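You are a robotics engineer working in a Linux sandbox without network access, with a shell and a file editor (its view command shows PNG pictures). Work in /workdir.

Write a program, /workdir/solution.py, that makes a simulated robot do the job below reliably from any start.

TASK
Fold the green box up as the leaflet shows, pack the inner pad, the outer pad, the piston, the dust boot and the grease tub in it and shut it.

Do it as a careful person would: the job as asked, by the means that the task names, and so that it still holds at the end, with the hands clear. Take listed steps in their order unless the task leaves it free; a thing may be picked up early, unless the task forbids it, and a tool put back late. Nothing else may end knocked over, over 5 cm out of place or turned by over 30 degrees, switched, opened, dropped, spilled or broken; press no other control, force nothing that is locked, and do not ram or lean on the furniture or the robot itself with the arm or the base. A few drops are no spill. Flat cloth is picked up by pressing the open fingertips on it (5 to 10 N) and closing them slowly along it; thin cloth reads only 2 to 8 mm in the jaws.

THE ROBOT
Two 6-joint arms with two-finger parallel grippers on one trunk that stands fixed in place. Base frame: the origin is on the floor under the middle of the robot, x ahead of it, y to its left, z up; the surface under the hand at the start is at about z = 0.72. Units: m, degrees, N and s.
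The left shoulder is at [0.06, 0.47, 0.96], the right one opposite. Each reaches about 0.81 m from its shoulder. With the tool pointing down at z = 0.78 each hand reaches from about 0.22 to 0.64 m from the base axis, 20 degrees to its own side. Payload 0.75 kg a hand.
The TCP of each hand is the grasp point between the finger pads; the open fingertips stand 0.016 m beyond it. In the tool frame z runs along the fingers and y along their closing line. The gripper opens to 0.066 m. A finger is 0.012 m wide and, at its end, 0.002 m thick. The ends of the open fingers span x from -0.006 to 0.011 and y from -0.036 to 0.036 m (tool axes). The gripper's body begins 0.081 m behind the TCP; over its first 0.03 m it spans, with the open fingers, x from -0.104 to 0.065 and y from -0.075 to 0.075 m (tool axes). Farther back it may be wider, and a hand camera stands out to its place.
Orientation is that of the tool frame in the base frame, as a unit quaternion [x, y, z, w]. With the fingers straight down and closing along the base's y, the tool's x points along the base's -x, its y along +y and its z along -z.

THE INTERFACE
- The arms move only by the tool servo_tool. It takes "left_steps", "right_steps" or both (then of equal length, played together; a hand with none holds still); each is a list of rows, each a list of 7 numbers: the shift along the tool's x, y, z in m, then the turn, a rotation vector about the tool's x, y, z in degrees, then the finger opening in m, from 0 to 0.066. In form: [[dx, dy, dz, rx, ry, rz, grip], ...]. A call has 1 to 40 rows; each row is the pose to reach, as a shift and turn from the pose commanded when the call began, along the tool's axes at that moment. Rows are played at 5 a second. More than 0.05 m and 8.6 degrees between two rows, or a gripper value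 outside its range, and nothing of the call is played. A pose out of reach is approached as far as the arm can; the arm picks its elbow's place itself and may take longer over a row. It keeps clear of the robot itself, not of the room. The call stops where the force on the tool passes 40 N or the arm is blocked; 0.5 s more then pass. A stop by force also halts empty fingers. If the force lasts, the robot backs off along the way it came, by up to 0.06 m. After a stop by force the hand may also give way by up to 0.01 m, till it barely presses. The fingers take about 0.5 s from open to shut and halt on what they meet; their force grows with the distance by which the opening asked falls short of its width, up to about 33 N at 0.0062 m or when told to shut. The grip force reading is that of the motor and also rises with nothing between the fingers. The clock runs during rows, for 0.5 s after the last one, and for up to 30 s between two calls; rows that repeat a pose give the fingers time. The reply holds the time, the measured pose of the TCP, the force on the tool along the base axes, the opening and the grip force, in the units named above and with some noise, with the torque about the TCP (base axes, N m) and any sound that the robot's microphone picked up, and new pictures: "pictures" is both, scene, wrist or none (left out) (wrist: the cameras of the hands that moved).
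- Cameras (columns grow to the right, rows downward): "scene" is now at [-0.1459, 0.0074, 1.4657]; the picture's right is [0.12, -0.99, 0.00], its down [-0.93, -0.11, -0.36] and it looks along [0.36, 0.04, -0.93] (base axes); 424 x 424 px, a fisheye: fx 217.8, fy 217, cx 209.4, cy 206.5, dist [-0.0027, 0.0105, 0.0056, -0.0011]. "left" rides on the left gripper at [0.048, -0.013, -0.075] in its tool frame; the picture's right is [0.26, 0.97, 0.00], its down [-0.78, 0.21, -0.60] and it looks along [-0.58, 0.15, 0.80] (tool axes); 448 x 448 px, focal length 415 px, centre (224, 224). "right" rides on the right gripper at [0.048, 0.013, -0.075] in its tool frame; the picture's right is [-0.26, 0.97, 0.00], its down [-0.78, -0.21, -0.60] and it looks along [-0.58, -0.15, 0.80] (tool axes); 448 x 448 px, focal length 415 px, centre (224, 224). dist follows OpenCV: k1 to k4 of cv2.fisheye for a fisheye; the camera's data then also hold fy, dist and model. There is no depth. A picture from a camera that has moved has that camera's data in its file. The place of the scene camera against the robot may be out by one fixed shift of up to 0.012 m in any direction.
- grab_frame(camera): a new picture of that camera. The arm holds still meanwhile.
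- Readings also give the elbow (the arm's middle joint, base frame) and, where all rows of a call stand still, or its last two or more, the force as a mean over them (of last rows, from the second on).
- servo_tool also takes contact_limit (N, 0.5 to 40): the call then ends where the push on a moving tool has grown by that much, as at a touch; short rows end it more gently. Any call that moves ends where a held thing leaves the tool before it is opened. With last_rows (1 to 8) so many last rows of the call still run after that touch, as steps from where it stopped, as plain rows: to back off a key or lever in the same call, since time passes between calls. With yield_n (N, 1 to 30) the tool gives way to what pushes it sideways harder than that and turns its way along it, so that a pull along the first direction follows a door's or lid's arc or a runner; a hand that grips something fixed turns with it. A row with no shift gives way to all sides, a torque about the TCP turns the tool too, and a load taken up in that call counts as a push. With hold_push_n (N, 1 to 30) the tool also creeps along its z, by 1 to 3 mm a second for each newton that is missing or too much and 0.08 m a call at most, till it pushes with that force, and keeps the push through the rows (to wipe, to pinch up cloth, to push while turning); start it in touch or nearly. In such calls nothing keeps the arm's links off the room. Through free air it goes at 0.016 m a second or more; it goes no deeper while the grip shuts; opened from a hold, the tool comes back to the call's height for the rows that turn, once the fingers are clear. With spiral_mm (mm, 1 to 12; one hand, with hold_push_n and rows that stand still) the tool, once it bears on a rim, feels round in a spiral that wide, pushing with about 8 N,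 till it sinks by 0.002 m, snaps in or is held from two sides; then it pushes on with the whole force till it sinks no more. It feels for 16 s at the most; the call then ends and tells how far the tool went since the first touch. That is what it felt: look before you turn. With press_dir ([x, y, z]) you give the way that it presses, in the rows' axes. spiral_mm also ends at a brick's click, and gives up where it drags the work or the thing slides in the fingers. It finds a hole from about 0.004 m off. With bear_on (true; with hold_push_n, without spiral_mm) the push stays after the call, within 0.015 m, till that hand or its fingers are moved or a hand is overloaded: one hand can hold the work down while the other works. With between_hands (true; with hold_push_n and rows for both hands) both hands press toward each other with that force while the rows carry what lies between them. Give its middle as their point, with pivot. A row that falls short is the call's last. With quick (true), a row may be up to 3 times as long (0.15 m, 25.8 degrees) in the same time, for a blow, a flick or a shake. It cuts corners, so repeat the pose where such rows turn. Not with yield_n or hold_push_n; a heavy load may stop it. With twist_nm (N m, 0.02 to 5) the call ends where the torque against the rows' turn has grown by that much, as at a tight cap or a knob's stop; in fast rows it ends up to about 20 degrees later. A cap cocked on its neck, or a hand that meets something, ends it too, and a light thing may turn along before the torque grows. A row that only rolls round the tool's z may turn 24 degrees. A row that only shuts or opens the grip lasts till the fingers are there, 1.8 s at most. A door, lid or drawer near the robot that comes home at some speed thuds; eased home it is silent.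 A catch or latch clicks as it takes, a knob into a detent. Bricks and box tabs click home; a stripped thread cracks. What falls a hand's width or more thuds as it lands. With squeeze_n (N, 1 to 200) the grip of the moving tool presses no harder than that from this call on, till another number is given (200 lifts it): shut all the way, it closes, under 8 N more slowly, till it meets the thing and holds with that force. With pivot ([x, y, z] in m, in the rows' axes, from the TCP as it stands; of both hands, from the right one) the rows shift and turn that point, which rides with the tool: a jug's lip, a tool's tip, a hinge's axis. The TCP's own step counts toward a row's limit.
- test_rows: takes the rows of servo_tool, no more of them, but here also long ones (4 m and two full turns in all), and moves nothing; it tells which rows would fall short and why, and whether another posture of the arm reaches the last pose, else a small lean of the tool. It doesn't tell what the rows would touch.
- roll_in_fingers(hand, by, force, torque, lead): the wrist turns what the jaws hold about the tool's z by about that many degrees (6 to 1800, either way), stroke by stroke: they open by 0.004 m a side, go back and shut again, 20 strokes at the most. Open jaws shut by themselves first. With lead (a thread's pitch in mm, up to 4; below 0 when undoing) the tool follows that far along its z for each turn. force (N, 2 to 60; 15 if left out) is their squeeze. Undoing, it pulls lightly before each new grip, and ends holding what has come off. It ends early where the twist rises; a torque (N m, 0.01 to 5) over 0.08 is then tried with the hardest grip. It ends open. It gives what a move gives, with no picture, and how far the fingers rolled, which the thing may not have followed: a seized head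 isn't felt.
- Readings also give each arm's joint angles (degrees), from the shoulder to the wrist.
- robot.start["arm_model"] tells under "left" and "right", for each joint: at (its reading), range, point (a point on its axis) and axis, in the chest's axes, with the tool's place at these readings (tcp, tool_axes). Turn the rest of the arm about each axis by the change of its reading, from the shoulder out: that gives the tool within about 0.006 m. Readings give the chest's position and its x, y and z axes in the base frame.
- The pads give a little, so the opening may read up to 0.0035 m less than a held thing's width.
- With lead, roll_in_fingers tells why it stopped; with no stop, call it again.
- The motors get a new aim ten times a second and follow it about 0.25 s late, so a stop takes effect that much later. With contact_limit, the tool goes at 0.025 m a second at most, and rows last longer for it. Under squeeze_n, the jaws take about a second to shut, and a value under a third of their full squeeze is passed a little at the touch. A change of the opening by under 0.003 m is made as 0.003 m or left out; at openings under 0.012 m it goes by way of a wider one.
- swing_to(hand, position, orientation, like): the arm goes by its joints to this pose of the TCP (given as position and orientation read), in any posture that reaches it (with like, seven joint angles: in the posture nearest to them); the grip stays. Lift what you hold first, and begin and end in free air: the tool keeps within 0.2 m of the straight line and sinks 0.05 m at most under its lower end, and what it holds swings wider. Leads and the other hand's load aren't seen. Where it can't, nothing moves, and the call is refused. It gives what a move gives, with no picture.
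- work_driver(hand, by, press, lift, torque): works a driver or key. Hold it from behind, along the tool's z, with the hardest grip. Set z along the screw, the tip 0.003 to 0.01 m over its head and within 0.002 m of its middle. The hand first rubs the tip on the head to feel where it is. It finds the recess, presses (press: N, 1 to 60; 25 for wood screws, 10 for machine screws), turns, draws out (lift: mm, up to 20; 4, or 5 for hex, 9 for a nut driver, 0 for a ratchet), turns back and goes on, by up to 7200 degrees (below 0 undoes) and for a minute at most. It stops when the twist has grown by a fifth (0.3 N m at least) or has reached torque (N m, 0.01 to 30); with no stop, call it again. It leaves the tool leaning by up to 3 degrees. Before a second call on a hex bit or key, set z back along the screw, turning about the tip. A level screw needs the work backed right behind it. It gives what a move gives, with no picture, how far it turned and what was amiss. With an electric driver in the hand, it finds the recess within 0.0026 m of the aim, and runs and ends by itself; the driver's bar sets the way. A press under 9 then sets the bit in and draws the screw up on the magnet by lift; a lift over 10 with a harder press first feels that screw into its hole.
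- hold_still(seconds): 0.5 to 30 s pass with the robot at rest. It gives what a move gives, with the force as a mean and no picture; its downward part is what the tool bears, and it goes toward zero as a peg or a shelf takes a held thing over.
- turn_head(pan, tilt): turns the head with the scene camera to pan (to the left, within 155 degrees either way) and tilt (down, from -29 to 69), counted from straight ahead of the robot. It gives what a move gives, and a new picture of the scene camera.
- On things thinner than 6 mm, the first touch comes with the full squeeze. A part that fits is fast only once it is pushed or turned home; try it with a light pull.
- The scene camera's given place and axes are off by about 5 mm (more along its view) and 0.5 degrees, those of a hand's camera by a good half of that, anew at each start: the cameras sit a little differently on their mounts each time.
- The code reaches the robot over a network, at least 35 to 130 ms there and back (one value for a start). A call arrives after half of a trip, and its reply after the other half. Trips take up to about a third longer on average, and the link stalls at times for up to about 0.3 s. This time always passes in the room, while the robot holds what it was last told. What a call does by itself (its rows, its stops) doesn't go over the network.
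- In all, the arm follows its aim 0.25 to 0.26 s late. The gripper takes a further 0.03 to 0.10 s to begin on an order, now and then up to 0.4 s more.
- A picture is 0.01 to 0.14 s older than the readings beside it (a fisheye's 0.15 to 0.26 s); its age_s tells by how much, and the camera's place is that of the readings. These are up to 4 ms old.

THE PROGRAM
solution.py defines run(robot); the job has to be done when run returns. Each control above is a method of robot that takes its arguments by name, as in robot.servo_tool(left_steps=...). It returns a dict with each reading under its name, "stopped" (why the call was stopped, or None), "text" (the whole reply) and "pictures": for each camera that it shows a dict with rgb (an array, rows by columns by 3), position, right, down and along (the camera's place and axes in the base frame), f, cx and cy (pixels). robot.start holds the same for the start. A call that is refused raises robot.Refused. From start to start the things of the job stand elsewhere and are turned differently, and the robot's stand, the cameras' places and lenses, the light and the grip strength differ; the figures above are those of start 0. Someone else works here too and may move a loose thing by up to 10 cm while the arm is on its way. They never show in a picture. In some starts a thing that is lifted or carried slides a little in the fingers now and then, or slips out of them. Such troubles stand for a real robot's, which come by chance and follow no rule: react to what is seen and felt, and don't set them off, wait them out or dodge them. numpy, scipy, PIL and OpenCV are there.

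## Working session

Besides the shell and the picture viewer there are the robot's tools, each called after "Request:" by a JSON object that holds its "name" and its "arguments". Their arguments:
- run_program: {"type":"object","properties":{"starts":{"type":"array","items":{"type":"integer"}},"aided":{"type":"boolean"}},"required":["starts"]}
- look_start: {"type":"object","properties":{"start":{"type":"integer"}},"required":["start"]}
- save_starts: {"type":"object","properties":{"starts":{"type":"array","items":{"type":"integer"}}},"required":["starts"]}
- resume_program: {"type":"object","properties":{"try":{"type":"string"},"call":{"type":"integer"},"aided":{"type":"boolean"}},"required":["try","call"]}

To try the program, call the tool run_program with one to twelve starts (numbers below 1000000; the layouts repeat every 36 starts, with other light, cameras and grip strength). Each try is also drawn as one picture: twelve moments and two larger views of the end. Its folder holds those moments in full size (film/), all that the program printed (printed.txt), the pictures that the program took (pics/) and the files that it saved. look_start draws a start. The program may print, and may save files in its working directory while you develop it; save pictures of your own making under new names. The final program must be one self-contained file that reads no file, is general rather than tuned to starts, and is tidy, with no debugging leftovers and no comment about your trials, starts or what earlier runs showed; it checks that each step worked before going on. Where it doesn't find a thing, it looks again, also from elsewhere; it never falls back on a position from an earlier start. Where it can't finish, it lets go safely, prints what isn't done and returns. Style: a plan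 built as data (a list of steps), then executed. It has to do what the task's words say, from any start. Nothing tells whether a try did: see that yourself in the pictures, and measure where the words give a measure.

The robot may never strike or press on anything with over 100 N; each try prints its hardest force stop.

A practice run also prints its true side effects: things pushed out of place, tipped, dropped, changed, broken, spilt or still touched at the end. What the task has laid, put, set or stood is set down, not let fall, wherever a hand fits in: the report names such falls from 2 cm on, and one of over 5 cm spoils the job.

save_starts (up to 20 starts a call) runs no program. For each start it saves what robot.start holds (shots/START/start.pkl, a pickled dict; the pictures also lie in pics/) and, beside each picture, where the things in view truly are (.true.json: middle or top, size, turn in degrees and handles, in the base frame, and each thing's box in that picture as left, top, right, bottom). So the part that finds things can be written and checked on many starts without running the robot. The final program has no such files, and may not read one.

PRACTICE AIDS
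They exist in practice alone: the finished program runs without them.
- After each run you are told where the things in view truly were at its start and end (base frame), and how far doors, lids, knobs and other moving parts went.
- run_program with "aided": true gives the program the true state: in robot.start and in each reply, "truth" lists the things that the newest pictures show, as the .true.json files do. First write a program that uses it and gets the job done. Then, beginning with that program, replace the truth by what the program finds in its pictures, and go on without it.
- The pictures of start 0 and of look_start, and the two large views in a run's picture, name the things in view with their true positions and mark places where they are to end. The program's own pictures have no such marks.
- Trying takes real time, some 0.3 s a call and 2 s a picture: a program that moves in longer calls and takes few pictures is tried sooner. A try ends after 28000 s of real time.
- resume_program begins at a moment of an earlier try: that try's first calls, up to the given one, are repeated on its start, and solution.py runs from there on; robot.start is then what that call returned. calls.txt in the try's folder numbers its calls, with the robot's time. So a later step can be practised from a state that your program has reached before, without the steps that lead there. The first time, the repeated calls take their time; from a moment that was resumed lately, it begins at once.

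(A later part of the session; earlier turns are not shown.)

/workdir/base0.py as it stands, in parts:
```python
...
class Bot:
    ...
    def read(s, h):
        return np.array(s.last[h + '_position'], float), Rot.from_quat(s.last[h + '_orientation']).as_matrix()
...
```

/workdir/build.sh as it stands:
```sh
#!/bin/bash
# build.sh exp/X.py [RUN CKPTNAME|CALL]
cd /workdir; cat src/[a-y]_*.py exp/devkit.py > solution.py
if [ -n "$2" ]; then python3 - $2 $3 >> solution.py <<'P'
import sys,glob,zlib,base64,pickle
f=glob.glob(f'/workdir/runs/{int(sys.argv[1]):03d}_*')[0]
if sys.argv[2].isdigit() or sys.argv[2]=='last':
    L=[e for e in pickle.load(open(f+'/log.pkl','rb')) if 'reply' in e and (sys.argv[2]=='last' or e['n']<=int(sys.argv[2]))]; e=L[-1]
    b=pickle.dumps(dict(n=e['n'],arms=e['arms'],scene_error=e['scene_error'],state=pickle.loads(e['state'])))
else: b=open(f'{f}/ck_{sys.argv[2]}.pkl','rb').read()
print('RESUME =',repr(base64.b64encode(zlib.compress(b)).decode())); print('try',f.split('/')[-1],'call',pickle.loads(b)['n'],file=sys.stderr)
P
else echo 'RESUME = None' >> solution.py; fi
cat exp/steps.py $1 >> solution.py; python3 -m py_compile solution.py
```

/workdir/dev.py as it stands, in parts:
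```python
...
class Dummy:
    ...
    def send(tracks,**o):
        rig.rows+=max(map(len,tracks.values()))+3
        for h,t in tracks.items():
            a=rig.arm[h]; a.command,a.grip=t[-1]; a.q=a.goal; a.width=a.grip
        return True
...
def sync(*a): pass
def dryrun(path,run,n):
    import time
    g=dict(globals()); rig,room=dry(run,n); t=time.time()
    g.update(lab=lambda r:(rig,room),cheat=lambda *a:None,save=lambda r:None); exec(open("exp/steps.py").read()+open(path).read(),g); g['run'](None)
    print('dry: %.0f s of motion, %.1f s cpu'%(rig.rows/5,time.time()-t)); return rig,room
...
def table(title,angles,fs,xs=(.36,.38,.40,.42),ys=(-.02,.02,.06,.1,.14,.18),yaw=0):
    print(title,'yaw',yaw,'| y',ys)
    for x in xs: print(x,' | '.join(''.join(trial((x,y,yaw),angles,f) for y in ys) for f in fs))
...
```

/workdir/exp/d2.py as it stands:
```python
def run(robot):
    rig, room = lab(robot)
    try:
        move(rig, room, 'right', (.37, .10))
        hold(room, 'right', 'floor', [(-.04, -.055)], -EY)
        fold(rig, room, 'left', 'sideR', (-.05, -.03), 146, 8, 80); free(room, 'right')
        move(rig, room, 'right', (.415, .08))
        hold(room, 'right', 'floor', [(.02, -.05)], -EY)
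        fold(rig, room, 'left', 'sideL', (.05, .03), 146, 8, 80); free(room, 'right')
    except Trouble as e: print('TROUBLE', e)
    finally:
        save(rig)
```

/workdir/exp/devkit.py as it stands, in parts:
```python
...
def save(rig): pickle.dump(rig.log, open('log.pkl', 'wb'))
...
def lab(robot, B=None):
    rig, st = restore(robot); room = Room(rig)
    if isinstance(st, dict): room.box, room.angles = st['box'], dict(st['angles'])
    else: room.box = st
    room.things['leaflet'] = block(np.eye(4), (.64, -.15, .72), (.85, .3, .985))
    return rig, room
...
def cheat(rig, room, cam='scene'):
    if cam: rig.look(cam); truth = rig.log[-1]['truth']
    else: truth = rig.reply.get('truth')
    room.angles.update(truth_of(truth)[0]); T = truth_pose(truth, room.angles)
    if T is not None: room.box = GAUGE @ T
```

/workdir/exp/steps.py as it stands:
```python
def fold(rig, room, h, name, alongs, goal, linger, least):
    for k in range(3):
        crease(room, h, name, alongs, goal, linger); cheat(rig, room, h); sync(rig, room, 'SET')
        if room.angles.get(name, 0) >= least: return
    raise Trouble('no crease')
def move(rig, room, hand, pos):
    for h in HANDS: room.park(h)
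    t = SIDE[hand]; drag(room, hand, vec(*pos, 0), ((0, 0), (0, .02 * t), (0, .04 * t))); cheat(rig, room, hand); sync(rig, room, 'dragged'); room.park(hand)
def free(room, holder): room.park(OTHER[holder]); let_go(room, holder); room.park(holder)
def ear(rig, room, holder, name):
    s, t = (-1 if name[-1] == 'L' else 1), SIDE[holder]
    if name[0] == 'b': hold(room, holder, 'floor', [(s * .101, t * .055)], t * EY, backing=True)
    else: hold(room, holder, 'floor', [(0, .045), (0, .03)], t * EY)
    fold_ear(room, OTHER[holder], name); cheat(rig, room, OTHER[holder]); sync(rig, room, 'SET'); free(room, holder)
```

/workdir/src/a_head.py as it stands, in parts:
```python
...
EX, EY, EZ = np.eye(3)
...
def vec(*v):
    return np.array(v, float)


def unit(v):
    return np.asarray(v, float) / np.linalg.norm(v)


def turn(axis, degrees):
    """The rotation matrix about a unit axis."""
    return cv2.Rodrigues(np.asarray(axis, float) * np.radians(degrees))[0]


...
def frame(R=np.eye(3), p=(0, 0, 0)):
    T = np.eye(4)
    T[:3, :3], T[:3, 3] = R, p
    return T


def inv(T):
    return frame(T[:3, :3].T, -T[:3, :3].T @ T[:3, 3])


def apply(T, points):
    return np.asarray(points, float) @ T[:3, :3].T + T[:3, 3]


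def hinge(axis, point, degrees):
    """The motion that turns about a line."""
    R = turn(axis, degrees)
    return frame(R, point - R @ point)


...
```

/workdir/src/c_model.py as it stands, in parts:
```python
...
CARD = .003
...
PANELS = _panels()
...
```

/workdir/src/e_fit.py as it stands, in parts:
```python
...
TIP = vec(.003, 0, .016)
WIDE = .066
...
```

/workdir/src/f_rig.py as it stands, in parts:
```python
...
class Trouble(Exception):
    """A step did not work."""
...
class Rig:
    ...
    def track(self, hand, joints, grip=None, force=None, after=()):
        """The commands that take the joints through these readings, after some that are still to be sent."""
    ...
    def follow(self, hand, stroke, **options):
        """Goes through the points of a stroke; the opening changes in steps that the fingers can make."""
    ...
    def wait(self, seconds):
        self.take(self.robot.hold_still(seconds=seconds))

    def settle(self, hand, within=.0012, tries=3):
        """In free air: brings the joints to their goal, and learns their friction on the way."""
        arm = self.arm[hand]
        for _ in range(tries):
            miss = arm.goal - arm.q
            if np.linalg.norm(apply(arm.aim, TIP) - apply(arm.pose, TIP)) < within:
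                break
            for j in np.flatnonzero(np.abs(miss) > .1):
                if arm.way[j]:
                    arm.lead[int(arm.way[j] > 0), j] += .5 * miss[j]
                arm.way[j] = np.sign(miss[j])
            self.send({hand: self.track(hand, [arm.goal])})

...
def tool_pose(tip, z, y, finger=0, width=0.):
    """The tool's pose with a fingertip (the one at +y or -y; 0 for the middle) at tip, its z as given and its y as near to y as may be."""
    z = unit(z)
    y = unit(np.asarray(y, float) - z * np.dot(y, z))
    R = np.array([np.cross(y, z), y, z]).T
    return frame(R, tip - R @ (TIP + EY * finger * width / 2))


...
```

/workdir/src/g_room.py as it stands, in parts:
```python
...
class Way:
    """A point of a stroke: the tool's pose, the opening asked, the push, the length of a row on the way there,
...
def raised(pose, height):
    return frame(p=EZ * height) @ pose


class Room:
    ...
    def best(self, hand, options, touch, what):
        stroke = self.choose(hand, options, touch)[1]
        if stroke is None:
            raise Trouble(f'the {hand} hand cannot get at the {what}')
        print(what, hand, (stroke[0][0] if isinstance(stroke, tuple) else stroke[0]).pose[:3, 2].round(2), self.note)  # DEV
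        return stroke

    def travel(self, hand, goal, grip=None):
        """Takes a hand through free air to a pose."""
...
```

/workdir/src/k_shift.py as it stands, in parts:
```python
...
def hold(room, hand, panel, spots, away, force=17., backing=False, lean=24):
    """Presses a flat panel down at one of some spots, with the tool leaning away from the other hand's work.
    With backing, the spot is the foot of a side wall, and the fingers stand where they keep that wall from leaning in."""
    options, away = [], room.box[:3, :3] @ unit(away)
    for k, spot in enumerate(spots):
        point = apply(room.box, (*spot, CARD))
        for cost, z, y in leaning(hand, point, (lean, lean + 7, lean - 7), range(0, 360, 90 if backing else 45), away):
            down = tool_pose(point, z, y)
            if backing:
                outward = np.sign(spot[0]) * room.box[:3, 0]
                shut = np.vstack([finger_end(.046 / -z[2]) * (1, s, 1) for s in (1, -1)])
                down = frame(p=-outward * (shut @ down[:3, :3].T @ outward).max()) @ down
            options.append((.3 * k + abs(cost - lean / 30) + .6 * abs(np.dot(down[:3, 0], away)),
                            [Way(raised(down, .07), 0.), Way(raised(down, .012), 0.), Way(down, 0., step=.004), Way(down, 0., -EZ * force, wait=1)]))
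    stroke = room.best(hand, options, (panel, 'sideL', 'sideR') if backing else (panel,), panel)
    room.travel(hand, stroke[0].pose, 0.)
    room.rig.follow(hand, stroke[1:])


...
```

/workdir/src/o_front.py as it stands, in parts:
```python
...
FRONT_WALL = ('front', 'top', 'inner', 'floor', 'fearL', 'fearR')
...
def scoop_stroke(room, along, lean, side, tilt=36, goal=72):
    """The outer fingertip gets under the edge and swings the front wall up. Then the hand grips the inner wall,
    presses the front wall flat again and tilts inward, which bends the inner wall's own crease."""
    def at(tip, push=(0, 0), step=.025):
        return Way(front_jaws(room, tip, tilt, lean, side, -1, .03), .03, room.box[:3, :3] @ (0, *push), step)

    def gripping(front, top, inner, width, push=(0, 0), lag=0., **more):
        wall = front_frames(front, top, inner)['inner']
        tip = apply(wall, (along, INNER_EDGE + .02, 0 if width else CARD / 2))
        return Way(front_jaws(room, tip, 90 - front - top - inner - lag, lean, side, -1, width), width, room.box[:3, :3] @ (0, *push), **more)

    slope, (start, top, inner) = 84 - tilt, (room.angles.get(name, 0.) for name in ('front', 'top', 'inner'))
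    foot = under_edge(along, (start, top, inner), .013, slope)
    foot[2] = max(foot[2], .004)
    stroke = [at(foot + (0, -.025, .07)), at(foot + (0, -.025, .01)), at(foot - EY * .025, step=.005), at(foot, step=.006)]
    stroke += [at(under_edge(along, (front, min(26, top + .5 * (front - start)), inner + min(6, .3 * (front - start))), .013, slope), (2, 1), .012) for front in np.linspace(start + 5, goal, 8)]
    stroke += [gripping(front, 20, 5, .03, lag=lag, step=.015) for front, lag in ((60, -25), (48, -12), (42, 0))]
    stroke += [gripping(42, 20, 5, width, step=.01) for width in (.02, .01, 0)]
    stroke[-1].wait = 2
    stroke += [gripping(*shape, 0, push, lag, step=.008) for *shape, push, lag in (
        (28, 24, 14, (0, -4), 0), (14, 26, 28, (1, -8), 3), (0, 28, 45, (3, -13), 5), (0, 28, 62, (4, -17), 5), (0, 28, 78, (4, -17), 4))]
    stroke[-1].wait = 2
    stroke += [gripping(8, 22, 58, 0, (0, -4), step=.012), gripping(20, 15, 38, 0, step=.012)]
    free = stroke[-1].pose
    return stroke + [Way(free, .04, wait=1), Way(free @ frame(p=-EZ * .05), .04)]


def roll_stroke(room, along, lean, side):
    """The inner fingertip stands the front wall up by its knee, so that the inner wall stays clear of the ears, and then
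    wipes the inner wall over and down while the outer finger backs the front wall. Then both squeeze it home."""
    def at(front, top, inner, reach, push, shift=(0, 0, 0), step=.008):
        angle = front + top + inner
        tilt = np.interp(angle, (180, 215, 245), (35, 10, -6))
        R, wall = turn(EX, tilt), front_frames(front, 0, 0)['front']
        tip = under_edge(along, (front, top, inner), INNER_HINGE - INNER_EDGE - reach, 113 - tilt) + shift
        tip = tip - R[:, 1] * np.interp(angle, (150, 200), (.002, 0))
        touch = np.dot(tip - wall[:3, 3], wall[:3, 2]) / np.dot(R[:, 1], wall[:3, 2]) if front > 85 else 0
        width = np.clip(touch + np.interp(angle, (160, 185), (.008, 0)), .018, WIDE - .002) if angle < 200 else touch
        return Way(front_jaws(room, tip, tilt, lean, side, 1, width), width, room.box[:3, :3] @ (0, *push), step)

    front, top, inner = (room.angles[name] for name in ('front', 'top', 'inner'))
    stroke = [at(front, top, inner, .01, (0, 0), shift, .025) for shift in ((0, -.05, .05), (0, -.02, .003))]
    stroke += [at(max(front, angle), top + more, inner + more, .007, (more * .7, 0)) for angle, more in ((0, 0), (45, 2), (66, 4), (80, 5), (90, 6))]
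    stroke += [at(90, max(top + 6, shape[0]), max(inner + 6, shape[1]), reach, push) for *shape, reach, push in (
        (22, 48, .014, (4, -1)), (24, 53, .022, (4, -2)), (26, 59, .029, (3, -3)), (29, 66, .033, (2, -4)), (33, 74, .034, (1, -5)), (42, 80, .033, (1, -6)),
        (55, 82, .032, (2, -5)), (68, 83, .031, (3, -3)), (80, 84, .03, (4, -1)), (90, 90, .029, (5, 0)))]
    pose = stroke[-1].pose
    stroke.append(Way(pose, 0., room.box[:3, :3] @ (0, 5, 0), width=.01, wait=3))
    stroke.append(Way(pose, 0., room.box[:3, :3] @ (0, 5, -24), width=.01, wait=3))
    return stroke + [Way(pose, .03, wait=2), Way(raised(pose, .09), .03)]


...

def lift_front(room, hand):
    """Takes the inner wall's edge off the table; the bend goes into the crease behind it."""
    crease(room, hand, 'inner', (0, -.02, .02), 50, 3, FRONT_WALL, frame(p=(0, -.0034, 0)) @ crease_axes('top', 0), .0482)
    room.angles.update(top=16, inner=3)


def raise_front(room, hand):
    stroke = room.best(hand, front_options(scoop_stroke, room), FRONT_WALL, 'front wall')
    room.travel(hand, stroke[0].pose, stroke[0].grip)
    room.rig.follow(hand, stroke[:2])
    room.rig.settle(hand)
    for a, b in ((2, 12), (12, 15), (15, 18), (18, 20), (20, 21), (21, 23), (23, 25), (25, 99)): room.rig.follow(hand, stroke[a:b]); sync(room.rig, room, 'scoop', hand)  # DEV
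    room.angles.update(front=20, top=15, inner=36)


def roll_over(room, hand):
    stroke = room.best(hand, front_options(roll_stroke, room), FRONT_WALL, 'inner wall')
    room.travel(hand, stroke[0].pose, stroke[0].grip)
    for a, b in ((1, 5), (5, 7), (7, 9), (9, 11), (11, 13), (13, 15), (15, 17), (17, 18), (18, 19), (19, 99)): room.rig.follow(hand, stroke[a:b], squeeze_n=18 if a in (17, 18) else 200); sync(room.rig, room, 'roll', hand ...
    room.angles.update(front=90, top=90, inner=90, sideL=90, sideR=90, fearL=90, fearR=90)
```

```bash
cd /workdir
cat > src/m_crease.py <<'E'
# ---------------------------------------------------------------- creasing a panel while the other hand holds its neighbour flat
# A crease's axes: origin on the table under the hinge, x toward the panel that stays flat, z up.
# A flat panel is first pinched up by its edge. Once it keeps a small angle, the outer finger gets under it and takes it along its arc.
# Card springs back, so it is bent too far and held there for some seconds.

LEANS = (0, -8, 8, -16, 16, -24, 24, -32, 32)
YIELD, CREASE_MOMENT = 14., 1.25


def set_of(bend, held=False):
    """The angle that a crease keeps after it was bent this far."""
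    return max(0., (.655 if held else .56) * (bend - YIELD))


def crease_axes(name, along):
    """A crease's axes in the flat blank, at a distance along its hinge."""
    _, point, axis, _ = PANELS[name]
    return frame(np.array([np.cross(axis, EZ), axis, EZ]).T, point * (1, 1, 0) + axis * along)


def crease_size(name):
    """How far a panel stands out from its hinge, and the force at its edge that bends it."""
    outline = PANELS[name][3]
    corners = apply(inv(crease_axes(name, 0)), np.c_[outline, np.zeros(len(outline))])
    length = -corners[:, 0].min()
    return length, CREASE_MOMENT * np.ptp(corners[:, 1]) / length


def face_point(radius, angle):
    """A point of a folded panel's outer face, in its crease's axes."""
    c, s = np.cos(np.radians(angle)), np.sin(np.radians(angle))
    return vec(-radius * c - CARD / 2 * s, 0, CARD / 2 + radius * s - CARD / 2 * c)


def jaw_pose(crease, point, tilt, width, lean, side, finger):
    """The tool's pose with its inner (1) or outer (-1) fingertip at a point. It tilts about the hinge, and leans along it."""
    z = turn(EY, tilt) @ turn(EX, lean) @ -EZ
    lowest = .0047 * abs(np.sin(np.radians(lean)))
    return crease @ tool_pose(point + turn(EY, tilt) @ EZ * lowest, z, side * turn(EY, tilt) @ EX, side * finger, width)


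def pinch_stroke(crease, length, start, lean, side, goal=40.):
    """The inner fingertip presses the flat neighbour, the outer one squeezes the edge, and the hand tilts about the first."""
    inner = vec(WIDE - .0045 + face_point(length, start)[0], 0, CARD)
    press, push = crease[:3, :3] @ (0, 0, -15), crease[:3, :3] @ (4, 0, -14)

    def reach(bend):
        x, _, z = face_point(length, bend) - inner
        return np.degrees(np.arctan2(z, -x)), np.hypot(x, z)

    def at(height, tilt, width):
        return jaw_pose(crease, inner + EZ * height, tilt, width, lean, side, 1)

    above, near, down = (at(height, -3.2, WIDE) for height in (.065, .01, 0))
    path = [(reach(bend)[0] - reach(start)[0] - 3.2, reach(bend)[1]) for bend in np.linspace(start, goal, 7)]
    over = [Way(at(0, tilt, width), width - .011, push, .02, width) for tilt, width in path]
    over[0].wait, over[-1].wait = 2, 2
    free = at(0, path[-1][0], WIDE)
    return ([Way(above, WIDE), Way(near, WIDE)], [Way(down, WIDE, step=.004), Way(down, WIDE, press, wait=1), *over],
            [Way(free, WIDE, press / 2, wait=1), Way(raised(free, .015), WIDE), Way(raised(near, .025), WIDE)])


def rub_stroke(crease, length, force, lean, side, goal=58.):
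    """The outer fingertip comes down on the table, bears on the panel's edge and takes it up by friction."""
    def at(point, bend=0.):
        return jaw_pose(crease, point, -4 + .25 * bend, WIDE, lean, side, -1)

    def push(size, slant):
        return crease[:3, :3] @ turn(EY, slant) @ EX * size

    foot = vec(-length - .007, 0, 0)
    up = [Way(at(foot), WIDE, push(4, 90), .004, wait=1), Way(at(foot + EX * .007), WIDE, push(1.6 * force, 35), .003, wait=2)]
    up += [Way(at(face_point(length, bend), bend), WIDE, push(force * (1.5 + .7 * bend / goal), max(0, bend - 25)), .005) for bend in np.linspace(4, goal, 9)]
    up[-1].wait = 2
    return ([Way(at(foot + EZ * .07), WIDE), Way(at(foot + EZ * .01), WIDE)], up,
            [Way(at(face_point(length, goal) + (-.022, 0, .005), goal), WIDE), Way(at(foot + EZ * .05), WIDE)])


def arc_stroke(crease, length, force, start, goal, tilt, lean, side):
    """The outer finger gets under the panel's edge, takes it along its arc, and lets it come back."""
    first = np.clip(face_point(length, start)[2] - .001, .004, .012)

    def at(bend, gap=0., height=0.):
        overlap = np.interp(bend, (30, 80), (first, .012))
        by_edge = face_point(length, bend) + overlap * (turn(EY, tilt) @ (.1, 0, -1))
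        by_tip = face_point(length - overlap, bend)
        point = by_edge + (by_tip - by_edge) * np.interp(bend - tilt, (80, 95), (0, 1))
        return jaw_pose(crease, point + (-gap, 0, height), tilt, WIDE, lean, side, -1)

    def push(bend):
        size = np.interp(bend, (0, 35, 70, 130), (2.5 + force, 3.5 + force, 2 + force, 1.4 * force))
        return crease[:3, :3] @ turn(EY, max(0, bend - 90)) @ EX * size

    angles = [a for a in (*range(11, 50, 7), *range(54, 180, 9)) if start + 3 < a < goal - 3] + [goal]
    up = [Way(at(start, .008), WIDE, step=.006), Way(at(start), WIDE, push(start) * (start < 30), .004, wait=1)]
    up += [Way(at(bend), WIDE, push(bend), .006 if bend < 40 else .012) for bend in angles]
    rest = max(set_of(goal), start, 30)
    back = [Way(at(bend), WIDE, push(bend) * (bend - rest) / (goal - rest), .015) for bend in np.arange(goal - 15, rest, -15)]
    return [Way(at(start, .008, .05), WIDE), Way(at(start, .008, .008), WIDE)], up, back + [Way(at(rest, .008), WIDE), Way(at(rest, .008, .05), WIDE)]


def play(room, hand, parts, linger=0., squeeze=200):
    """Plays a stroke of three parts: the way there, the work, and, after holding the card bent for a while, the way back."""
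    rig, (toward, work, back) = room.rig, parts
    room.travel(hand, toward[0].pose, toward[0].grip)
    rig.follow(hand, toward[1:])
    rig.settle(hand)
    done = rig.follow(hand, work, squeeze_n=squeeze)
    sync(rig, room, 'work', hand)  # DEV
    if done and linger:
        rig.wait(linger)
        sync(rig, room, 'held', hand)  # DEV
    if not done:
        back = [Way(rig.arm[hand].aim, back[-1].grip, wait=1), Way(raised(rig.arm[hand].aim, .05), back[-1].grip)]
    return rig.follow(hand, back, squeeze_n=200) and done


def lift_edge(room, hand, name, alongs):
    """Pinches a flat panel up by its edge."""
    start, length = room.angles.get(name, 0.), crease_size(name)[0]
    options = [(abs(lean) / 8 + .2 * k, pinch_stroke(room.box @ crease_axes(name, along), length, start, lean, side))
               for k, along in enumerate(alongs) for lean in LEANS[:7] for side in (1, -1)]
    play(room, hand, room.best(hand, options, (name, PANELS[name][0]), name), squeeze=10)
    room.angles[name] = max(start, 5.)


def take_over(room, hand, name, alongs, goal, linger):
    """Bends a panel whose edge is off the table to an angle."""
    start = room.angles[name]
    options = [(abs(lean) / 20 + .2 * k + abs(tilt + 5) / 8, arc_stroke(room.box @ crease_axes(name, along), *crease_size(name), start, goal, tilt, lean, side))
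               for k, along in enumerate(alongs) for tilt in (-5, -2) for lean in LEANS for side in (1, -1)]
    play(room, hand, room.best(hand, options, (name, PANELS[name][0]), name), linger)
    room.angles[name] = max(start, set_of(goal, linger > 4))
E
python3 - <<'E'
s=open('/workdir/src/o_front.py').read()
a=s.index('def lift_front'); b=s.index('def raise_front')
s=s[:a]+'''def lift_front(room, hand):
    """Takes the inner wall's edge off the table; the bend goes into the crease behind it."""
    crease = room.box @ frame(p=(0, -.0034, 0)) @ crease_axes('top', 0)
    options = [(abs(lean) / 8, rub_stroke(crease, .0482, crease_size('inner')[1], lean, side)) for lean in LEANS[:5] for side in (1, -1)]
    play(room, hand, room.best(hand, options, FRONT_WALL, 'inner wall'))
    room.angles.update(top=16, inner=3)


'''+s[b:]
open('/workdir/src/o_front.py','w').write(s)
s=open('/workdir/exp/steps.py').read()
b=s.index('def move')
s='''def fold(rig, room, h, name, alongs, goal, linger, least):
    for k in range(3):
        if room.angles.get(name, 0) < 8:
            lift_edge(room, h, name, alongs); a = room.angles[name]; sync(rig, room, 'lifted'); room.angles[name] = a
        take_over(room, h, name, alongs, goal, linger); cheat(rig, room, h); sync(rig, room, 'SET')
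        if room.angles.get(name, 0) >= least: return
    raise Trouble('no crease')
'''+s[b:]
open('/workdir/exp/steps.py','w').write(s)
E
./build.sh exp/d2.py 31 last; python3 -c "
from dev import *
dryrun('exp/d2.py',31,999)"
```

```text
floor right [ 0.19  0.32 -0.93] cost 1.33 slack 16 gap 54 q [60. 44. 71.  0. 41.  1.]
floor right [ 0.01  0.41 -0.91] cost 0.03 slack 20 gap 52 q [58. 42. 79. 19. 39. 48.]
sideR left [-0.06  0.   -1.  ] cost 0.17 slack 13 gap 18 q [ 35.  50.  60.   4.  72. -57.]
sideR left [-0.09  0.   -1.  ] cost 0.35 slack 13 gap 35 q [ 34.  52.  59.   5.  73. 122.]
floor right [ 0.19  0.32 -0.93] cost 1.33 slack 14 gap 38 q [60. 46. 68.  0. 43.  1.]
floor right [ 0.01  0.51 -0.86] cost 0.52 slack 13 gap 39 q [46. 49. 66. 30. 43. 30.]
sideL left [ 0.06 -0.   -1.  ] cost 0.02 slack 24 gap 20 q [ 56.  26. 106.  -1.  46. -34.]
sideL left [ 0.09 -0.   -1.  ] cost 0.00 slack 26 gap 22 q [ 57.  27. 108.  -4.  42. -30.]
dry: 122 s of motion, 1.1 s cputry 031_start34 call 126
```

```bash
cd /workdir; python3 - <<'E'
s=open('/workdir/src/o_front.py').read()
s=s.replace("(0, 28, 62, (4, -17), 5), (0, 28, 78, (4, -17), 4))]","(0, 28, 66, (4, -17), 5), (0, 28, 86, (4, -17), 4))]")
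s=s.replace("gripping(8, 22, 58, 0, (0, -4), step=.012), gripping(20, 15, 38, 0, step=.012)","gripping(8, 22, 64, 0, (0, -4), step=.012), gripping(20, 15, 43, 0, step=.012)")
s=s.replace("((2, 12), (12, 15), (15, 18), (18, 20), (20, 21), (21, 23), (23, 25), (25, 99))","((2, 12), (12, 18), (18, 23), (23, 99))")
open('/workdir/src/o_front.py','w').write(s)
E
cat > exp/d3.py <<'E'
def run(robot):
    rig, room = lab(robot)
    try:
        move(rig, room, 'right', (.37, .10))
        hold(room, 'right', 'floor', [(-.04, -.055)], -EY)
        fold(rig, room, 'left', 'sideR', (-.05, -.03), 146, 8, 80); free(room, 'right')
        move(rig, room, 'right', (.415, .08))
        hold(room, 'right', 'floor', [(.02, -.05)], -EY)
        fold(rig, room, 'left', 'sideL', (.05, .03), 146, 8, 80); free(room, 'right')
        move(rig, room, 'right', (.42, .06))
        ear(rig, room, 'right', 'bearL')
        ear(rig, room, 'left', 'fearL')
        move(rig, room, 'right', (.37, .05))
        ear(rig, room, 'right', 'bearR')
        ear(rig, room, 'left', 'fearR')
        move(rig, room, 'left', (.39, .01)); hold(room, 'left', 'floor', [(0, .055), (0, .04)], EY, lean=34)
        lift_front(room, 'right'); cheat(rig, room, 'right'); sync(rig, room, 'SET')
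        raise_front(room, 'right'); cheat(rig, room, 'right'); sync(rig, room, 'SET')
        roll_over(room, 'right'); cheat(rig, room, 'right'); sync(rig, room, 'SET')
    except Trouble as e: print('TROUBLE', e)
    finally:
        save(rig)
E
./build.sh exp/d3.py 31 last; python3 -c "
from dev import *
dryrun('exp/d3.py',31,999)" | tail -22
```

```text
floor right [ 0.19  0.32 -0.93] cost 1.33 slack 16 gap 54 q [60. 44. 71.  0. 41.  1.]
floor right [ 0.01  0.41 -0.91] cost 0.03 slack 20 gap 52 q [58. 42. 79. 19. 39. 48.]
sideR left [-0.06  0.   -1.  ] cost 0.17 slack 13 gap 18 q [ 35.  50.  60.   4.  72. -57.]
sideR left [-0.09  0.   -1.  ] cost 0.35 slack 13 gap 35 q [ 34.  52.  59.   5.  73. 122.]
floor right [ 0.19  0.32 -0.93] cost 1.33 slack 14 gap 38 q [60. 46. 68.  0. 43.  1.]
floor right [ 0.01  0.51 -0.86] cost 0.52 slack 13 gap 39 q [46. 49. 66. 30. 43. 30.]
sideL left [ 0.06 -0.   -1.  ] cost 0.02 slack 24 gap 20 q [ 56.  26. 106.  -1.  46. -34.]
sideL left [ 0.09 -0.   -1.  ] cost 0.00 slack 26 gap 22 q [ 57.  27. 108.  -4.  42. -30.]
floor right [ 0.21  0.31 -0.93] cost 1.33 slack 14 gap 34 q [55. 47. 65.  0. 44.  1.]
TROUBLE the right hand cannot get at the floor
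dry: 138 s of motion, 1.2 s cputry 031_start34 call 126
```

```bash
cd /workdir; cat > /tmp/t.py <<'E'
from dev import *
exec(open('exp/steps.py').read())
cheat=lambda *a:None
def f(holder,name):
    def g(room): ear(room.rig,room,holder,name)
    return g
A=dict(sideL=88,sideR=88,bearL=-20,bearR=-20,fearL=-20,fearR=-20)
table('bearL fearL',A,[f('right','bearL'),f('left','fearL')],xs=(.38,.40,.42,.44),ys=(0,.03,.06,.09))
table('bearR fearR',A,[f('right','bearR'),f('left','fearR')],xs=(.35,.37,.39,.41),ys=(0,.03,.06,.09))
E
time python3 /tmp/t.py
```

```text
bearL fearL yaw 0 | y (0, 0.03, 0.06, 0.09)
0.38   7.4  7.0  6.8  6.8 |   1.6  1.6  1.6  2.5
0.4   5.5  5.3  5.3  4.7 |   1.0  1.0  1.0  1.4
0.42   4.7  4.5  4.6  4.2 |   0.0  0.0  0.0  0.4
0.44   4.6  4.6  4.6  4.0 |   0.0  0.0  0.0  0.4
bearR fearR yaw 0 | y (0, 0.03, 0.06, 0.09)
0.35   4.1  3.6  3.6  3.9 |   1.0  1.4  2.1  2.7
0.37   4.5  4.0  3.6  4.5 |   1.4  1.8  2.4  3.3
0.39   4.9  4.4  4.6  5.2 |   1.7  2.2  3.0  4.1
0.41   5.2  5.1  5.5  -   |   2.0  2.8  3.8  -  
real	0m24.150s
user	0m24.251s
sys	0m0.100s
```

```bash
cd /workdir; python3 - <<'E'
s=open('/workdir/src/k_shift.py').read()
s=s.replace("(panel, 'sideL', 'sideR') if backing else (panel,)","(panel, 'sideL', 'sideR', 'fearL', 'fearR') if backing else (panel,)")
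open('/workdir/src/k_shift.py','w').write(s)
E
./build.sh exp/d3.py 31 last; python3 -c "
from dev import *
dryrun('exp/d3.py',31,999)" | tail -18
```

```text
sideL left [ 0.06 -0.   -1.  ] cost 0.02 slack 24 gap 20 q [ 56.  26. 106.  -1.  46. -34.]
sideL left [ 0.09 -0.   -1.  ] cost 0.00 slack 26 gap 22 q [ 57.  27. 108.  -4.  42. -30.]
floor right [ 0.21  0.31 -0.93] cost 1.33 slack 14 gap 34 q [55. 47. 65.  0. 44.  1.]
floor right [ 0.01  0.41 -0.91] cost 0.03 slack 19 gap 18 q [55. 37. 88. 23. 35. 41.]
bearL left [ 0.14 -0.14 -0.98] cost 0.76 slack 14 gap 11 q [ 51.  16. 121.   0.  32. -38.]
floor left [-0.01 -0.41 -0.91] cost 0.01 slack 25 gap 24 q [36. 34. 93. 32. 41. 14.]
fearL right [ 0.14 -0.   -0.99] cost 0.01 slack 18 gap 24 q [ 64.  34.  88.  -8.  53. -19.]
floor right [ 0.22  0.31 -0.93] cost 1.13 slack 14 gap 15 q [55. 48. 64. -0. 45. 92.]
floor right [ 0.01  0.41 -0.91] cost 0.02 slack 14 gap 18 q [44. 48. 66. 22. 49. 35.]
bearR left [-0.14 -0.27 -0.95] cost 0.85 slack 16 gap 25 q [ 28.  45.  68.  21.  67. -72.]
floor left [-0.01 -0.41 -0.91] cost 0.01 slack 19 gap 23 q [ 41.  30. 102.  34.  36.  16.]
fearR right [ 0.01  0.53 -0.85] cost 2.22 slack 14 gap 40 q [ 35.  46.  72.  36.  46. 106.]
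floor left [ 0.  0. -1.] cost 0.36 slack 14 gap 39 q [51. 39. 77.  2. 63. 88.]
floor left [-0.01 -0.56 -0.83] cost 0.00 slack 21 gap 24 q [39. 34. 99. 52. 35. -1.]
inner wall right [ 0.    0.07 -1.  ] cost 0.03 slack 24 gap 51 q [44. 32. 94.  4. 50. 44.]
front wall right [ 0.01  0.59 -0.81] cost 0.52 slack 13 gap 38 q [ 30.  21. 120.  63.  33. -20.]
inner wall right [ 0.01  0.57 -0.82] cost 0.04 slack 17 gap 21 q [ 26.  24. 118.  60.  35. -21.]
dry: 329 s of motion, 3.0 s cputry 031_start34 call 126
```

Request:
{"name": "resume_program", "arguments": {"try": "031_start34", "call": 126, "aided": true}}

```text
start 34: the program ran to its end; ended at 600 s after 153 calls; force stops 0; side effects: pad box is still touched; picture: runs/046_start34/film.png
truly, at the start (base frame, m): green box middle [0.419, 0.02, 0.721], turned -4.0 degrees; inner pad middle [0.285, -0.14, 0.728], turned -55.0 degrees; green box inside top [0.419, 0.022, 0.723], turned -4.0 degrees; outer pad middle [0.587, -0.21, 0.728], turned -152.0 degrees; piston middle [0.32, -0.273, 0.733], turned 165.0 degrees; dust boot middle [0.4, -0.21, 0.728], turned -4.0 degrees; grease tub middle [0.615, -0.116, 0.732], turned -122.0 degrees; green box back wall middle [0.426, 0.12, 0.721], turned to -0.0 degrees (shut 90.0, open 0.0); green box left side middle [0.293, 0.028, 0.721], turned to 0.0 degrees (shut 90.0, open 0.0); green box front wall middle [0.412, -0.081, 0.721], turned to -0.0 degrees (shut 90.0, open 0.0); green box right side middle [0.544, 0.011, 0.721], turned to 0.0 degrees (shut 90.0, open 0.0); green box left back ear middle [0.3, 0.128, 0.721], turned to 0.0 degrees (shut 90.0, open 0.0); green box right back ear middle [0.551, 0.111, 0.721], turned to 0.0 degrees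 (shut 90.0, open 0.0); green box wall top middle [0.41, -0.108, 0.721], turned to -0.0 degrees (shut 90.0, open 0.0); green box lid middle [0.432, 0.216, 0.721], turned to 0.0 degrees (shut 90.0, open 0.0); green box left front ear middle [0.286, -0.074, 0.721], turned to -0.0 degrees (shut 90.0, open 0.0)
truly, at the end (base frame, m): green box middle [0.394, 0.007, 0.721], turned 3.0 degrees; inner pad middle [0.284, -0.19, 0.728], turned -43.0 degrees; green box inside top [0.394, 0.009, 0.723], turned 3.0 degrees; outer pad middle [0.587, -0.21, 0.728], turned -152.0 degrees; piston middle [0.32, -0.273, 0.733], turned 165.0 degrees; dust boot middle [0.402, -0.211, 0.728], turned -3.0 degrees; grease tub middle [0.615, -0.116, 0.732], turned -122.0 degrees; green box back wall middle [0.389, 0.108, 0.722], turned to 0.3 degrees (shut 90.0, open 0.0); green box inner wall middle [0.399, -0.086, 0.782], turned to 67.0 degrees (shut 90.0, open 0.0); green box left back ear middle [0.314, 0.076, 0.748], turned to 91.4 degrees (shut 90.0, open 0.0); green box wall top middle [0.399, -0.101, 0.762], turned to 15.0 degrees (shut 90.0, open 0.0); green box front wall middle [0.399, -0.085, 0.74], turned to 51.2 degrees (shut 90.0, open 0.0); green box right side middle [0.499, 0.012, 0.745], turned to 81.4 degrees (shut 90.0, open 0.0); green box right front ear middle [0.474, -0.063, 0.75], turned to 88.2 degrees (shut 90.0, open 0.0); green box left side middle [0.29, 0.002, 0.746], turned to 84.4 degrees (shut 90.0, open 0.0); green box lid middle [0.385, 0.203, 0.722], turned to -0.3 degrees (shut 90.0, open 0.0)
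truly, parts that move: green box back wall turns from 90 (shut) to 0 (open) degrees: -0 at the start, -0 to 0.3 on the way, 0.3 at the end; green box left side turns from 90 (shut) to 0 (open) degrees: 0 at the start, 0 to 142.4 on the way, 84.4 at the end; green box front wall turns from 90 (shut) to 0 (open) degrees: -0 at the start, -0.2 to 91.4 on the way, 51.2 at the end; green box right side turns from 90 (shut) to 0 (open) degrees: 0 at the start, 0 to 136.6 on the way, 81.4 at the end; green box left back ear turns from 90 (shut) to 0 (open) degrees: 0 at the start, -17.3 to 172 on the way, 91.4 at the end; green box right back ear turns from 90 (shut) to 0 (open) degrees: 0 at the start, -4.3 to 172 on the way, 90.5 at the end; green box wall top turns from 90 (shut) to 0 (open) degrees: -0 at the start, -0.1 to 33.9 on the way, 15 at the end; green box lid turns from 90 (shut) to 0 (open) degrees: 0 at the start, -0.3 to 0 on the way, -0.3 at the end
.0 -5.0 0.7 F -14 -17 6 w 10.6 g 11 | sideR 79 | 376 48 721 y2 t0
242 SET        | sideR 81 | 376 48 721 y2 t0
floor left [ 0.  0. -1.] cost 0.36 slack 14 gap 33 q [51. 40. 76.  2. 63. 88.]
251 dragged    | fearR 90 | 392 7 721 y3 t0
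floor left [ 0.02 -0.56 -0.83] cost 0.00 slack 18 gap 25 q [ 40.  33. 100.  53.  32.   1.]
inner wall right [-0.    0.07 -1.  ] cost 0.03 slack 24 gap 50 q [43. 33. 92.  4. 51. 40.]
258 work       tip -1 -125 33.3 miss -0.9 -2.4 -2.2 F -12 -25 9 w 65.9 g 1 | inner 19 top 34 | 394 8 721 y3 t0
260 SET        | inner 4 top 12 | 394 8 721 y3 t0
front wall right [ 0.11  0.59 -0.8 ] cost 0.44 slack 14 gap 24 q [ 29.  23. 119.  67.  29. -28.]
263 scoop      tip 3 -72 94.9 miss 2.8 -2.1 0.7 F -10 -9 4 w 30.1 g 1 | front 70 inner 11 top 24 | 394 8 721 y3 t0
264 scoop      tip 1 -125 63.5 miss 0.9 0.3 0.3 F 11 10 0 w 1.9 g 21 | front 43 inner 8 top 16 | 394 7 721 y3 t0
265 scoop      tip -0 -118 25.3 miss -0.1 2.3 -2.6 F -5 -13 17 w 2.2 g 21 | front -0 inner 100 top 19 | 394 7 721 y3 t0
266 scoop      tip -7 -143 90.1 miss 0.2 -0.5 -5.2 F 11 10 -8 w 40.0 g 0 | front 13 inner 50 top 14 | 394 7 721 y3 t0
267 SET        |  | 394 7 721 y3 t0
inner wall right [-0.02  0.57 -0.82] cost 0.04 slack 17 gap 20 q [ 25.  27. 114.  57.  38. -22.]
269 roll       tip 0 -104 50.4 miss 0.0 -2.3 -1.3 F -1 -4 -8 w 17.6 g 0 | front 61 inner 58 top 18 | 394 7 721 y3 t0
270 roll       tip -1 -75 55.8 miss -0.8 1.3 2.5 F -10 -10 8 w 17.9 g 0 | front 84 | 394 7 721 y3 t0
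271 roll       tip -1 -68 50.5 miss -0.8 -0.0 0.1 F -8 -9 6 w 34.6 g 0 | inner 68 top 20 | 394 7 721 y3 t0
272 roll       tip -1 -59 41.7 miss -0.9 -0.1 -0.9 F -10 -9 7 w 42.9 g 1 | fearL 98 front 89 inner 75 top 22 | 394 7 721 y3 t0
273 roll       tip -1 -58 42.8 miss -0.6 2.5 8.0 F -12 -14 17 w 37.4 g 2 | fearL 100 fearR 97 front 91 inner 84 top 19 | 394 7 721 y3 t0
274 roll       tip -0 -63 32.1 miss -0.1 3.3 5.4 F -11 -14 9 w 28.8 g 7 | fearL 92 fearR 92 inner 106 sideR 84 top 29 | 394 7 721 y3 t0
275 roll       tip 0 -65 32.1 miss 0.1 8.0 10.9 F 10 11 6 w 24.3 g 18 | inner 112 | 394 7 721 y3 t0
276 roll       tip 1 -66 32.4 miss 0.5 7.3 11.1 F 5 6 5 w 22.4 g 14 | inner 115 sideR 86 | 394 7 721 y3 t0
277 roll       tip 0 -67 30.1 miss 0.5 6.0 8.9 F 3 -1 16 w 19.8 g 15 | front 90 inner 118 top 34 | 394 7 721 y3 t0
278 roll       tip -2 -75 106.4 miss -1.7 -1.9 -4.8 F 0 0 -8 w 29.4 g 0 | fearL 89 fearR 88 front 51 inner 67 sideR 81 top 15 | 394 7 721 y3 t0
279 SET        |  | 394 7 721 y3 t0
```

```bash
cd /workdir; grep -v "^floor" runs/046_*/printed.txt | cut -c1-150 | head -48
```

```text
132 dragged    | sideR 1 | 372 98 721 y0 t0
sideR left [-0.06  0.   -1.  ] cost 0.21 slack 13 gap 17 q [ 35.  50.  60.   4.  72. -57.]
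141 work       tip 114 59 14.1 miss 0.0 8.6 -2.3 F 19 -10 -2 w 49.6 g 4 | sideR 33 | 369 101 721 y2 t0
142 lifted     | sideR 11 | 368 101 721 y2 t0
sideR left [-0.09  0.   -1.  ] cost 0.39 slack 13 gap 36 q [ 34.  52.  59.   5.  73. 122.]
148 work       tip 43 50 32.0 miss 3.0 0.3 6.4 F 15 -9 0 w 65.9 g 0 | sideR 124 | 367 103 721 y3 t0
149 held       tip 42 50 32.0 miss 2.4 0.4 6.4 F 10 -4 -1 w 65.9 g 0 |  | 367 103 721 y3 t0
151 SET        | sideR 73 | 367 103 721 y3 t0
sideR left [-0.09 -0.   -1.  ] cost 0.00 slack 25 gap 13 q [ 36.  40.  74.   6.  69. 127.]
157 work       tip 42 51 30.4 miss 2.5 1.0 4.9 F 15 -10 1 w 65.9 g 0 | bearR -2 sideR 136 | 367 103 721 y3 t0
158 held       tip 42 51 30.4 miss 2.0 1.4 4.8 F 12 -4 -1 w 65.9 g 0 | bearR -4 sideR 137 | 366 103 721 y3 t0
160 SET        | bearR -1 sideR 81 | 366 103 721 y3 t0
169 dragged    |  | 412 79 721 y5 t0
sideL left [ 0.06  0.   -1.  ] cost 0.02 slack 24 gap 19 q [ 58.  27. 104.  -2.  47. -26.]
176 work       tip -118 52 15.7 miss -4.1 2.3 -0.9 F -21 15 19 w 52.8 g 8 | sideL 36 | 412 79 721 y5 t0
177 lifted     | sideL 13 | 413 79 721 y5 t0
sideL left [ 0.09  0.01 -1.  ] cost 0.00 slack 28 gap 13 q [ 59.  28. 106.  -4.  44. -22.]
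183 work       tip -39 48 30.1 miss 0.6 -1.6 4.6 F -10 9 14 w 65.9 g 0 | bearL -6 fearL -6 sideL 138 | 414 79 721 y5 t0
184 held       tip -38 49 28.3 miss 2.2 -1.4 2.7 F -7 7 10 w 65.9 g 0 | bearL -17 fearL -17 sideL 142 sideR 80 | 414 79 721 y5 t0
186 SET        | bearL -4 fearL -4 sideL 84 | 414 79 721 y5 t0
195 dragged    |  | 420 57 721 y5 t0
bearL left [ 0.02 -0.27 -0.96] cost 1.69 slack 12 gap 19 q [ 49.  16. 122.  21.  29. -53.]
200 bearL      tip -94 85 34.0 miss -0.5 0.3 -0.3 F -8 11 4 w 35.8 g 0 | bearL 79 fearL -12 sideL 88 | 422 57 721 y4 t0
201 bearL      tip -99 39 32.4 miss 3.2 1.1 0.6 F -8 15 5 w 7.4 g 16 | bearL 172 fearL -11 | 422 57 721 y4 t0
203 SET        | bearL 92 fearL -5 sideL 83 | 422 57 721 y4 t0
fearL right [ 0.14  0.01 -0.99] cost 0.02 slack 21 gap 26 q [ 63.  32.  92.  -8.  51. -25.]
210 fearL      tip -94 -94 30.9 miss -0.6 -4.3 -1.3 F -11 -18 6 w 35.8 g 0 | fearL 67 sideL 92 | 422 57 721 y4 t0
211 fearL      tip -102 -44 29.1 miss -0.2 -4.0 -2.2 F -8 -19 3 w 6.7 g 19 | fearL 172 sideL 83 | 422 57 721 y4 t0
213 SET        | fearL 92 sideL 79 | 422 57 721 y4 t0
223 dragged    |  | 376 48 721 y2 t0
bearR left [-0.13 -0.14 -0.98] cost 0.61 slack 13 gap 22 q [ 30.  47.  64.  14.  71. 116.]
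229 bearR      tip 97 85 36.1 miss 2.9 1.9 2.5 F -16 13 3 w 37.4 g 0 | bearR 82 fearR -1 sideR 86 | 376 48 721 y2 t0
230 bearR      tip 105 41 35.2 miss 1.5 3.3 3.8 F -22 20 5 w 7.4 g 16 | bearR 172 sideR 81 | 376 48 721 y2 t0
232 SET        | bearR 91 | 376 48 721 y2 t0
fearR right [ 0.11  0.41 -0.91] cost 2.55 slack 13 gap 51 q [ 38.  47.  67.  20.  45. 118.]
239 fearR      tip 98 -87 35.5 miss 0.7 -4.9 -2.2 F -14 -12 4 w 40.0 g 0 | sideR 88 | 376 48 721 y2 t0
240 fearR      tip 108 -41 33.3 miss 3.0 -5.0 0.7 F -14 -17 6 w 10.6 g 11 | sideR 79 | 376 48 721 y2 t0
242 SET        | sideR 81 | 376 48 721 y2 t0
251 dragged    | fearR 90 | 392 7 721 y3 t0
inner wall right [-0.    0.07 -1.  ] cost 0.03 slack 24 gap 50 q [43. 33. 92.  4. 51. 40.]
258 work       tip -1 -125 33.3 miss -0.9 -2.4 -2.2 F -12 -25 9 w 65.9 g 1 | inner 19 top 34 | 394 8 721 y3 t0
260 SET        | inner 4 top 12 | 394 8 721 y3 t0
front wall right [ 0.11  0.59 -0.8 ] cost 0.44 slack 14 gap 24 q [ 29.  23. 119.  67.  29. -28.]
263 scoop      tip 3 -72 94.9 miss 2.8 -2.1 0.7 F -10 -9 4 w 30.1 g 1 | front 70 inner 11 top 24 | 394 8 721 y3 t0
264 scoop      tip 1 -125 63.5 miss 0.9 0.3 0.3 F 11 10 0 w 1.9 g 21 | front 43 inner 8 top 16 | 394 7 721 y3 t0
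265 scoop      tip -0 -118 25.3 miss -0.1 2.3 -2.6 F -5 -13 17 w 2.2 g 21 | front -0 inner 100 top 19 | 394 7 721 y3 t0
266 scoop      tip -7 -143 90.1 miss 0.2 -0.5 -5.2 F 11 10 -8 w 40.0 g 0 | front 13 inner 50 top 14 | 394 7 721 y3 t0
267 SET        |  | 394 7 721 y3 t0
```

```bash
cd /workdir; python3 - <<'E'
s=open('/workdir/src/f_rig.py').read()
s=s.replace("    def settle(self,",'''    def press_home(self, hand, force, seconds, most=20.):
        """Stays at the goal for a while, pushing along a force as hard as it takes for the fingertips to be there."""
        arm, way = self.arm[hand], unit(force)
        for _ in range(int(seconds / 1.5)):
            miss = np.dot(apply(arm.aim, TIP) - apply(arm.pose, TIP), way)
            force = way * np.clip(np.dot(force, way) + 700 * miss, 0, most)
            if not self.send({hand: self.track(hand, [arm.goal], force=force) * 5}):
                return False
        return True

    def settle(self,''')
open('/workdir/src/f_rig.py','w').write(s)
s=open('/workdir/src/m_crease.py').read()
s=s.replace("        rig.wait(linger)\n","        done = rig.press_home(hand, work[-1].force, linger)\n")
open('/workdir/src/m_crease.py','w').write(s)
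s=open('/workdir/src/o_front.py').read()
a=s.index("    stroke += [at(90, max(top + 6"); b=s.index("    pose = stroke[-1].pose\n    stroke.append(Way(pose, 0., room")
s=s[:a]+'''    stroke += [at(90, max(top + 6, shape[0]), max(inner + 6, shape[1]), reach, push) for *shape, reach, push in (
        (21, 64, .013, (4, -2)), (24, 72, .02, (3, -5)), (29, 83, .025, (2, -9)), (34, 95, .028, (1, -12)), (48, 95, .031, (2, -13)),
        (62, 95, .034, (3, -13)), (76, 95, .036, (4, -13)), (90, 90, .038, (5, -13)))]
'''+s[b:]
s=s.replace("((1, 5), (5, 7), (7, 9), (9, 11), (11, 13), (13, 15), (15, 17), (17, 18), (18, 19), (19, 99)): room.rig.follow(hand, stroke[a:b], squeeze_n=18 if a in (17, 18) else 200)","((1, 7), (7, 9), (9, 11), (11, 13), (13, 14), (14, 15), (15, 16), (16, 17), (17, 99)): room.rig.follow(hand, stroke[a:b], squeeze_n=200)")
s=s.replace("stroke.append(Way(pose, 0., room.box[:3, :3] @ (0, 5, 0), width=.01, wait=3))","stroke.append(Way(pose, 0., room.box[:3, :3] @ (0, 5, -13), width=.01, wait=3))")
s=s.replace("(0, 28, 86, (4, -17), 4))]","(0, 26, 84, (4, -17), 4))]")
open('/workdir/src/o_front.py','w').write(s)
s=open('/workdir/exp/steps.py').read()
s=s.replace("a = room.angles[name]; sync(rig, room, 'lifted'); room.angles[name] = a","a = room.angles[name]; cheat(rig, room, h); sync(rig, room, 'lifted'); room.angles[name] = a")
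open('/workdir/exp/steps.py','w').write(s)
E
sed -i 's/146, 8, 80/152, 8, 86/' exp/d3.py
./build.sh exp/d3.py 31 last; python3 -c "
from dev import *
dryrun('exp/d3.py',31,999)" | tail -3
```

```text
front wall right [ 0.01  0.59 -0.81] cost 0.09 slack 14 gap 45 q [ 28.  24. 116.  60.  35. -18.]
inner wall right [ 0.01  0.57 -0.82] cost 0.04 slack 17 gap 19 q [ 26.  24. 118.  60.  35. -21.]
dry: 330 s of motion, 2.6 s cputry 031_start34 call 126
```

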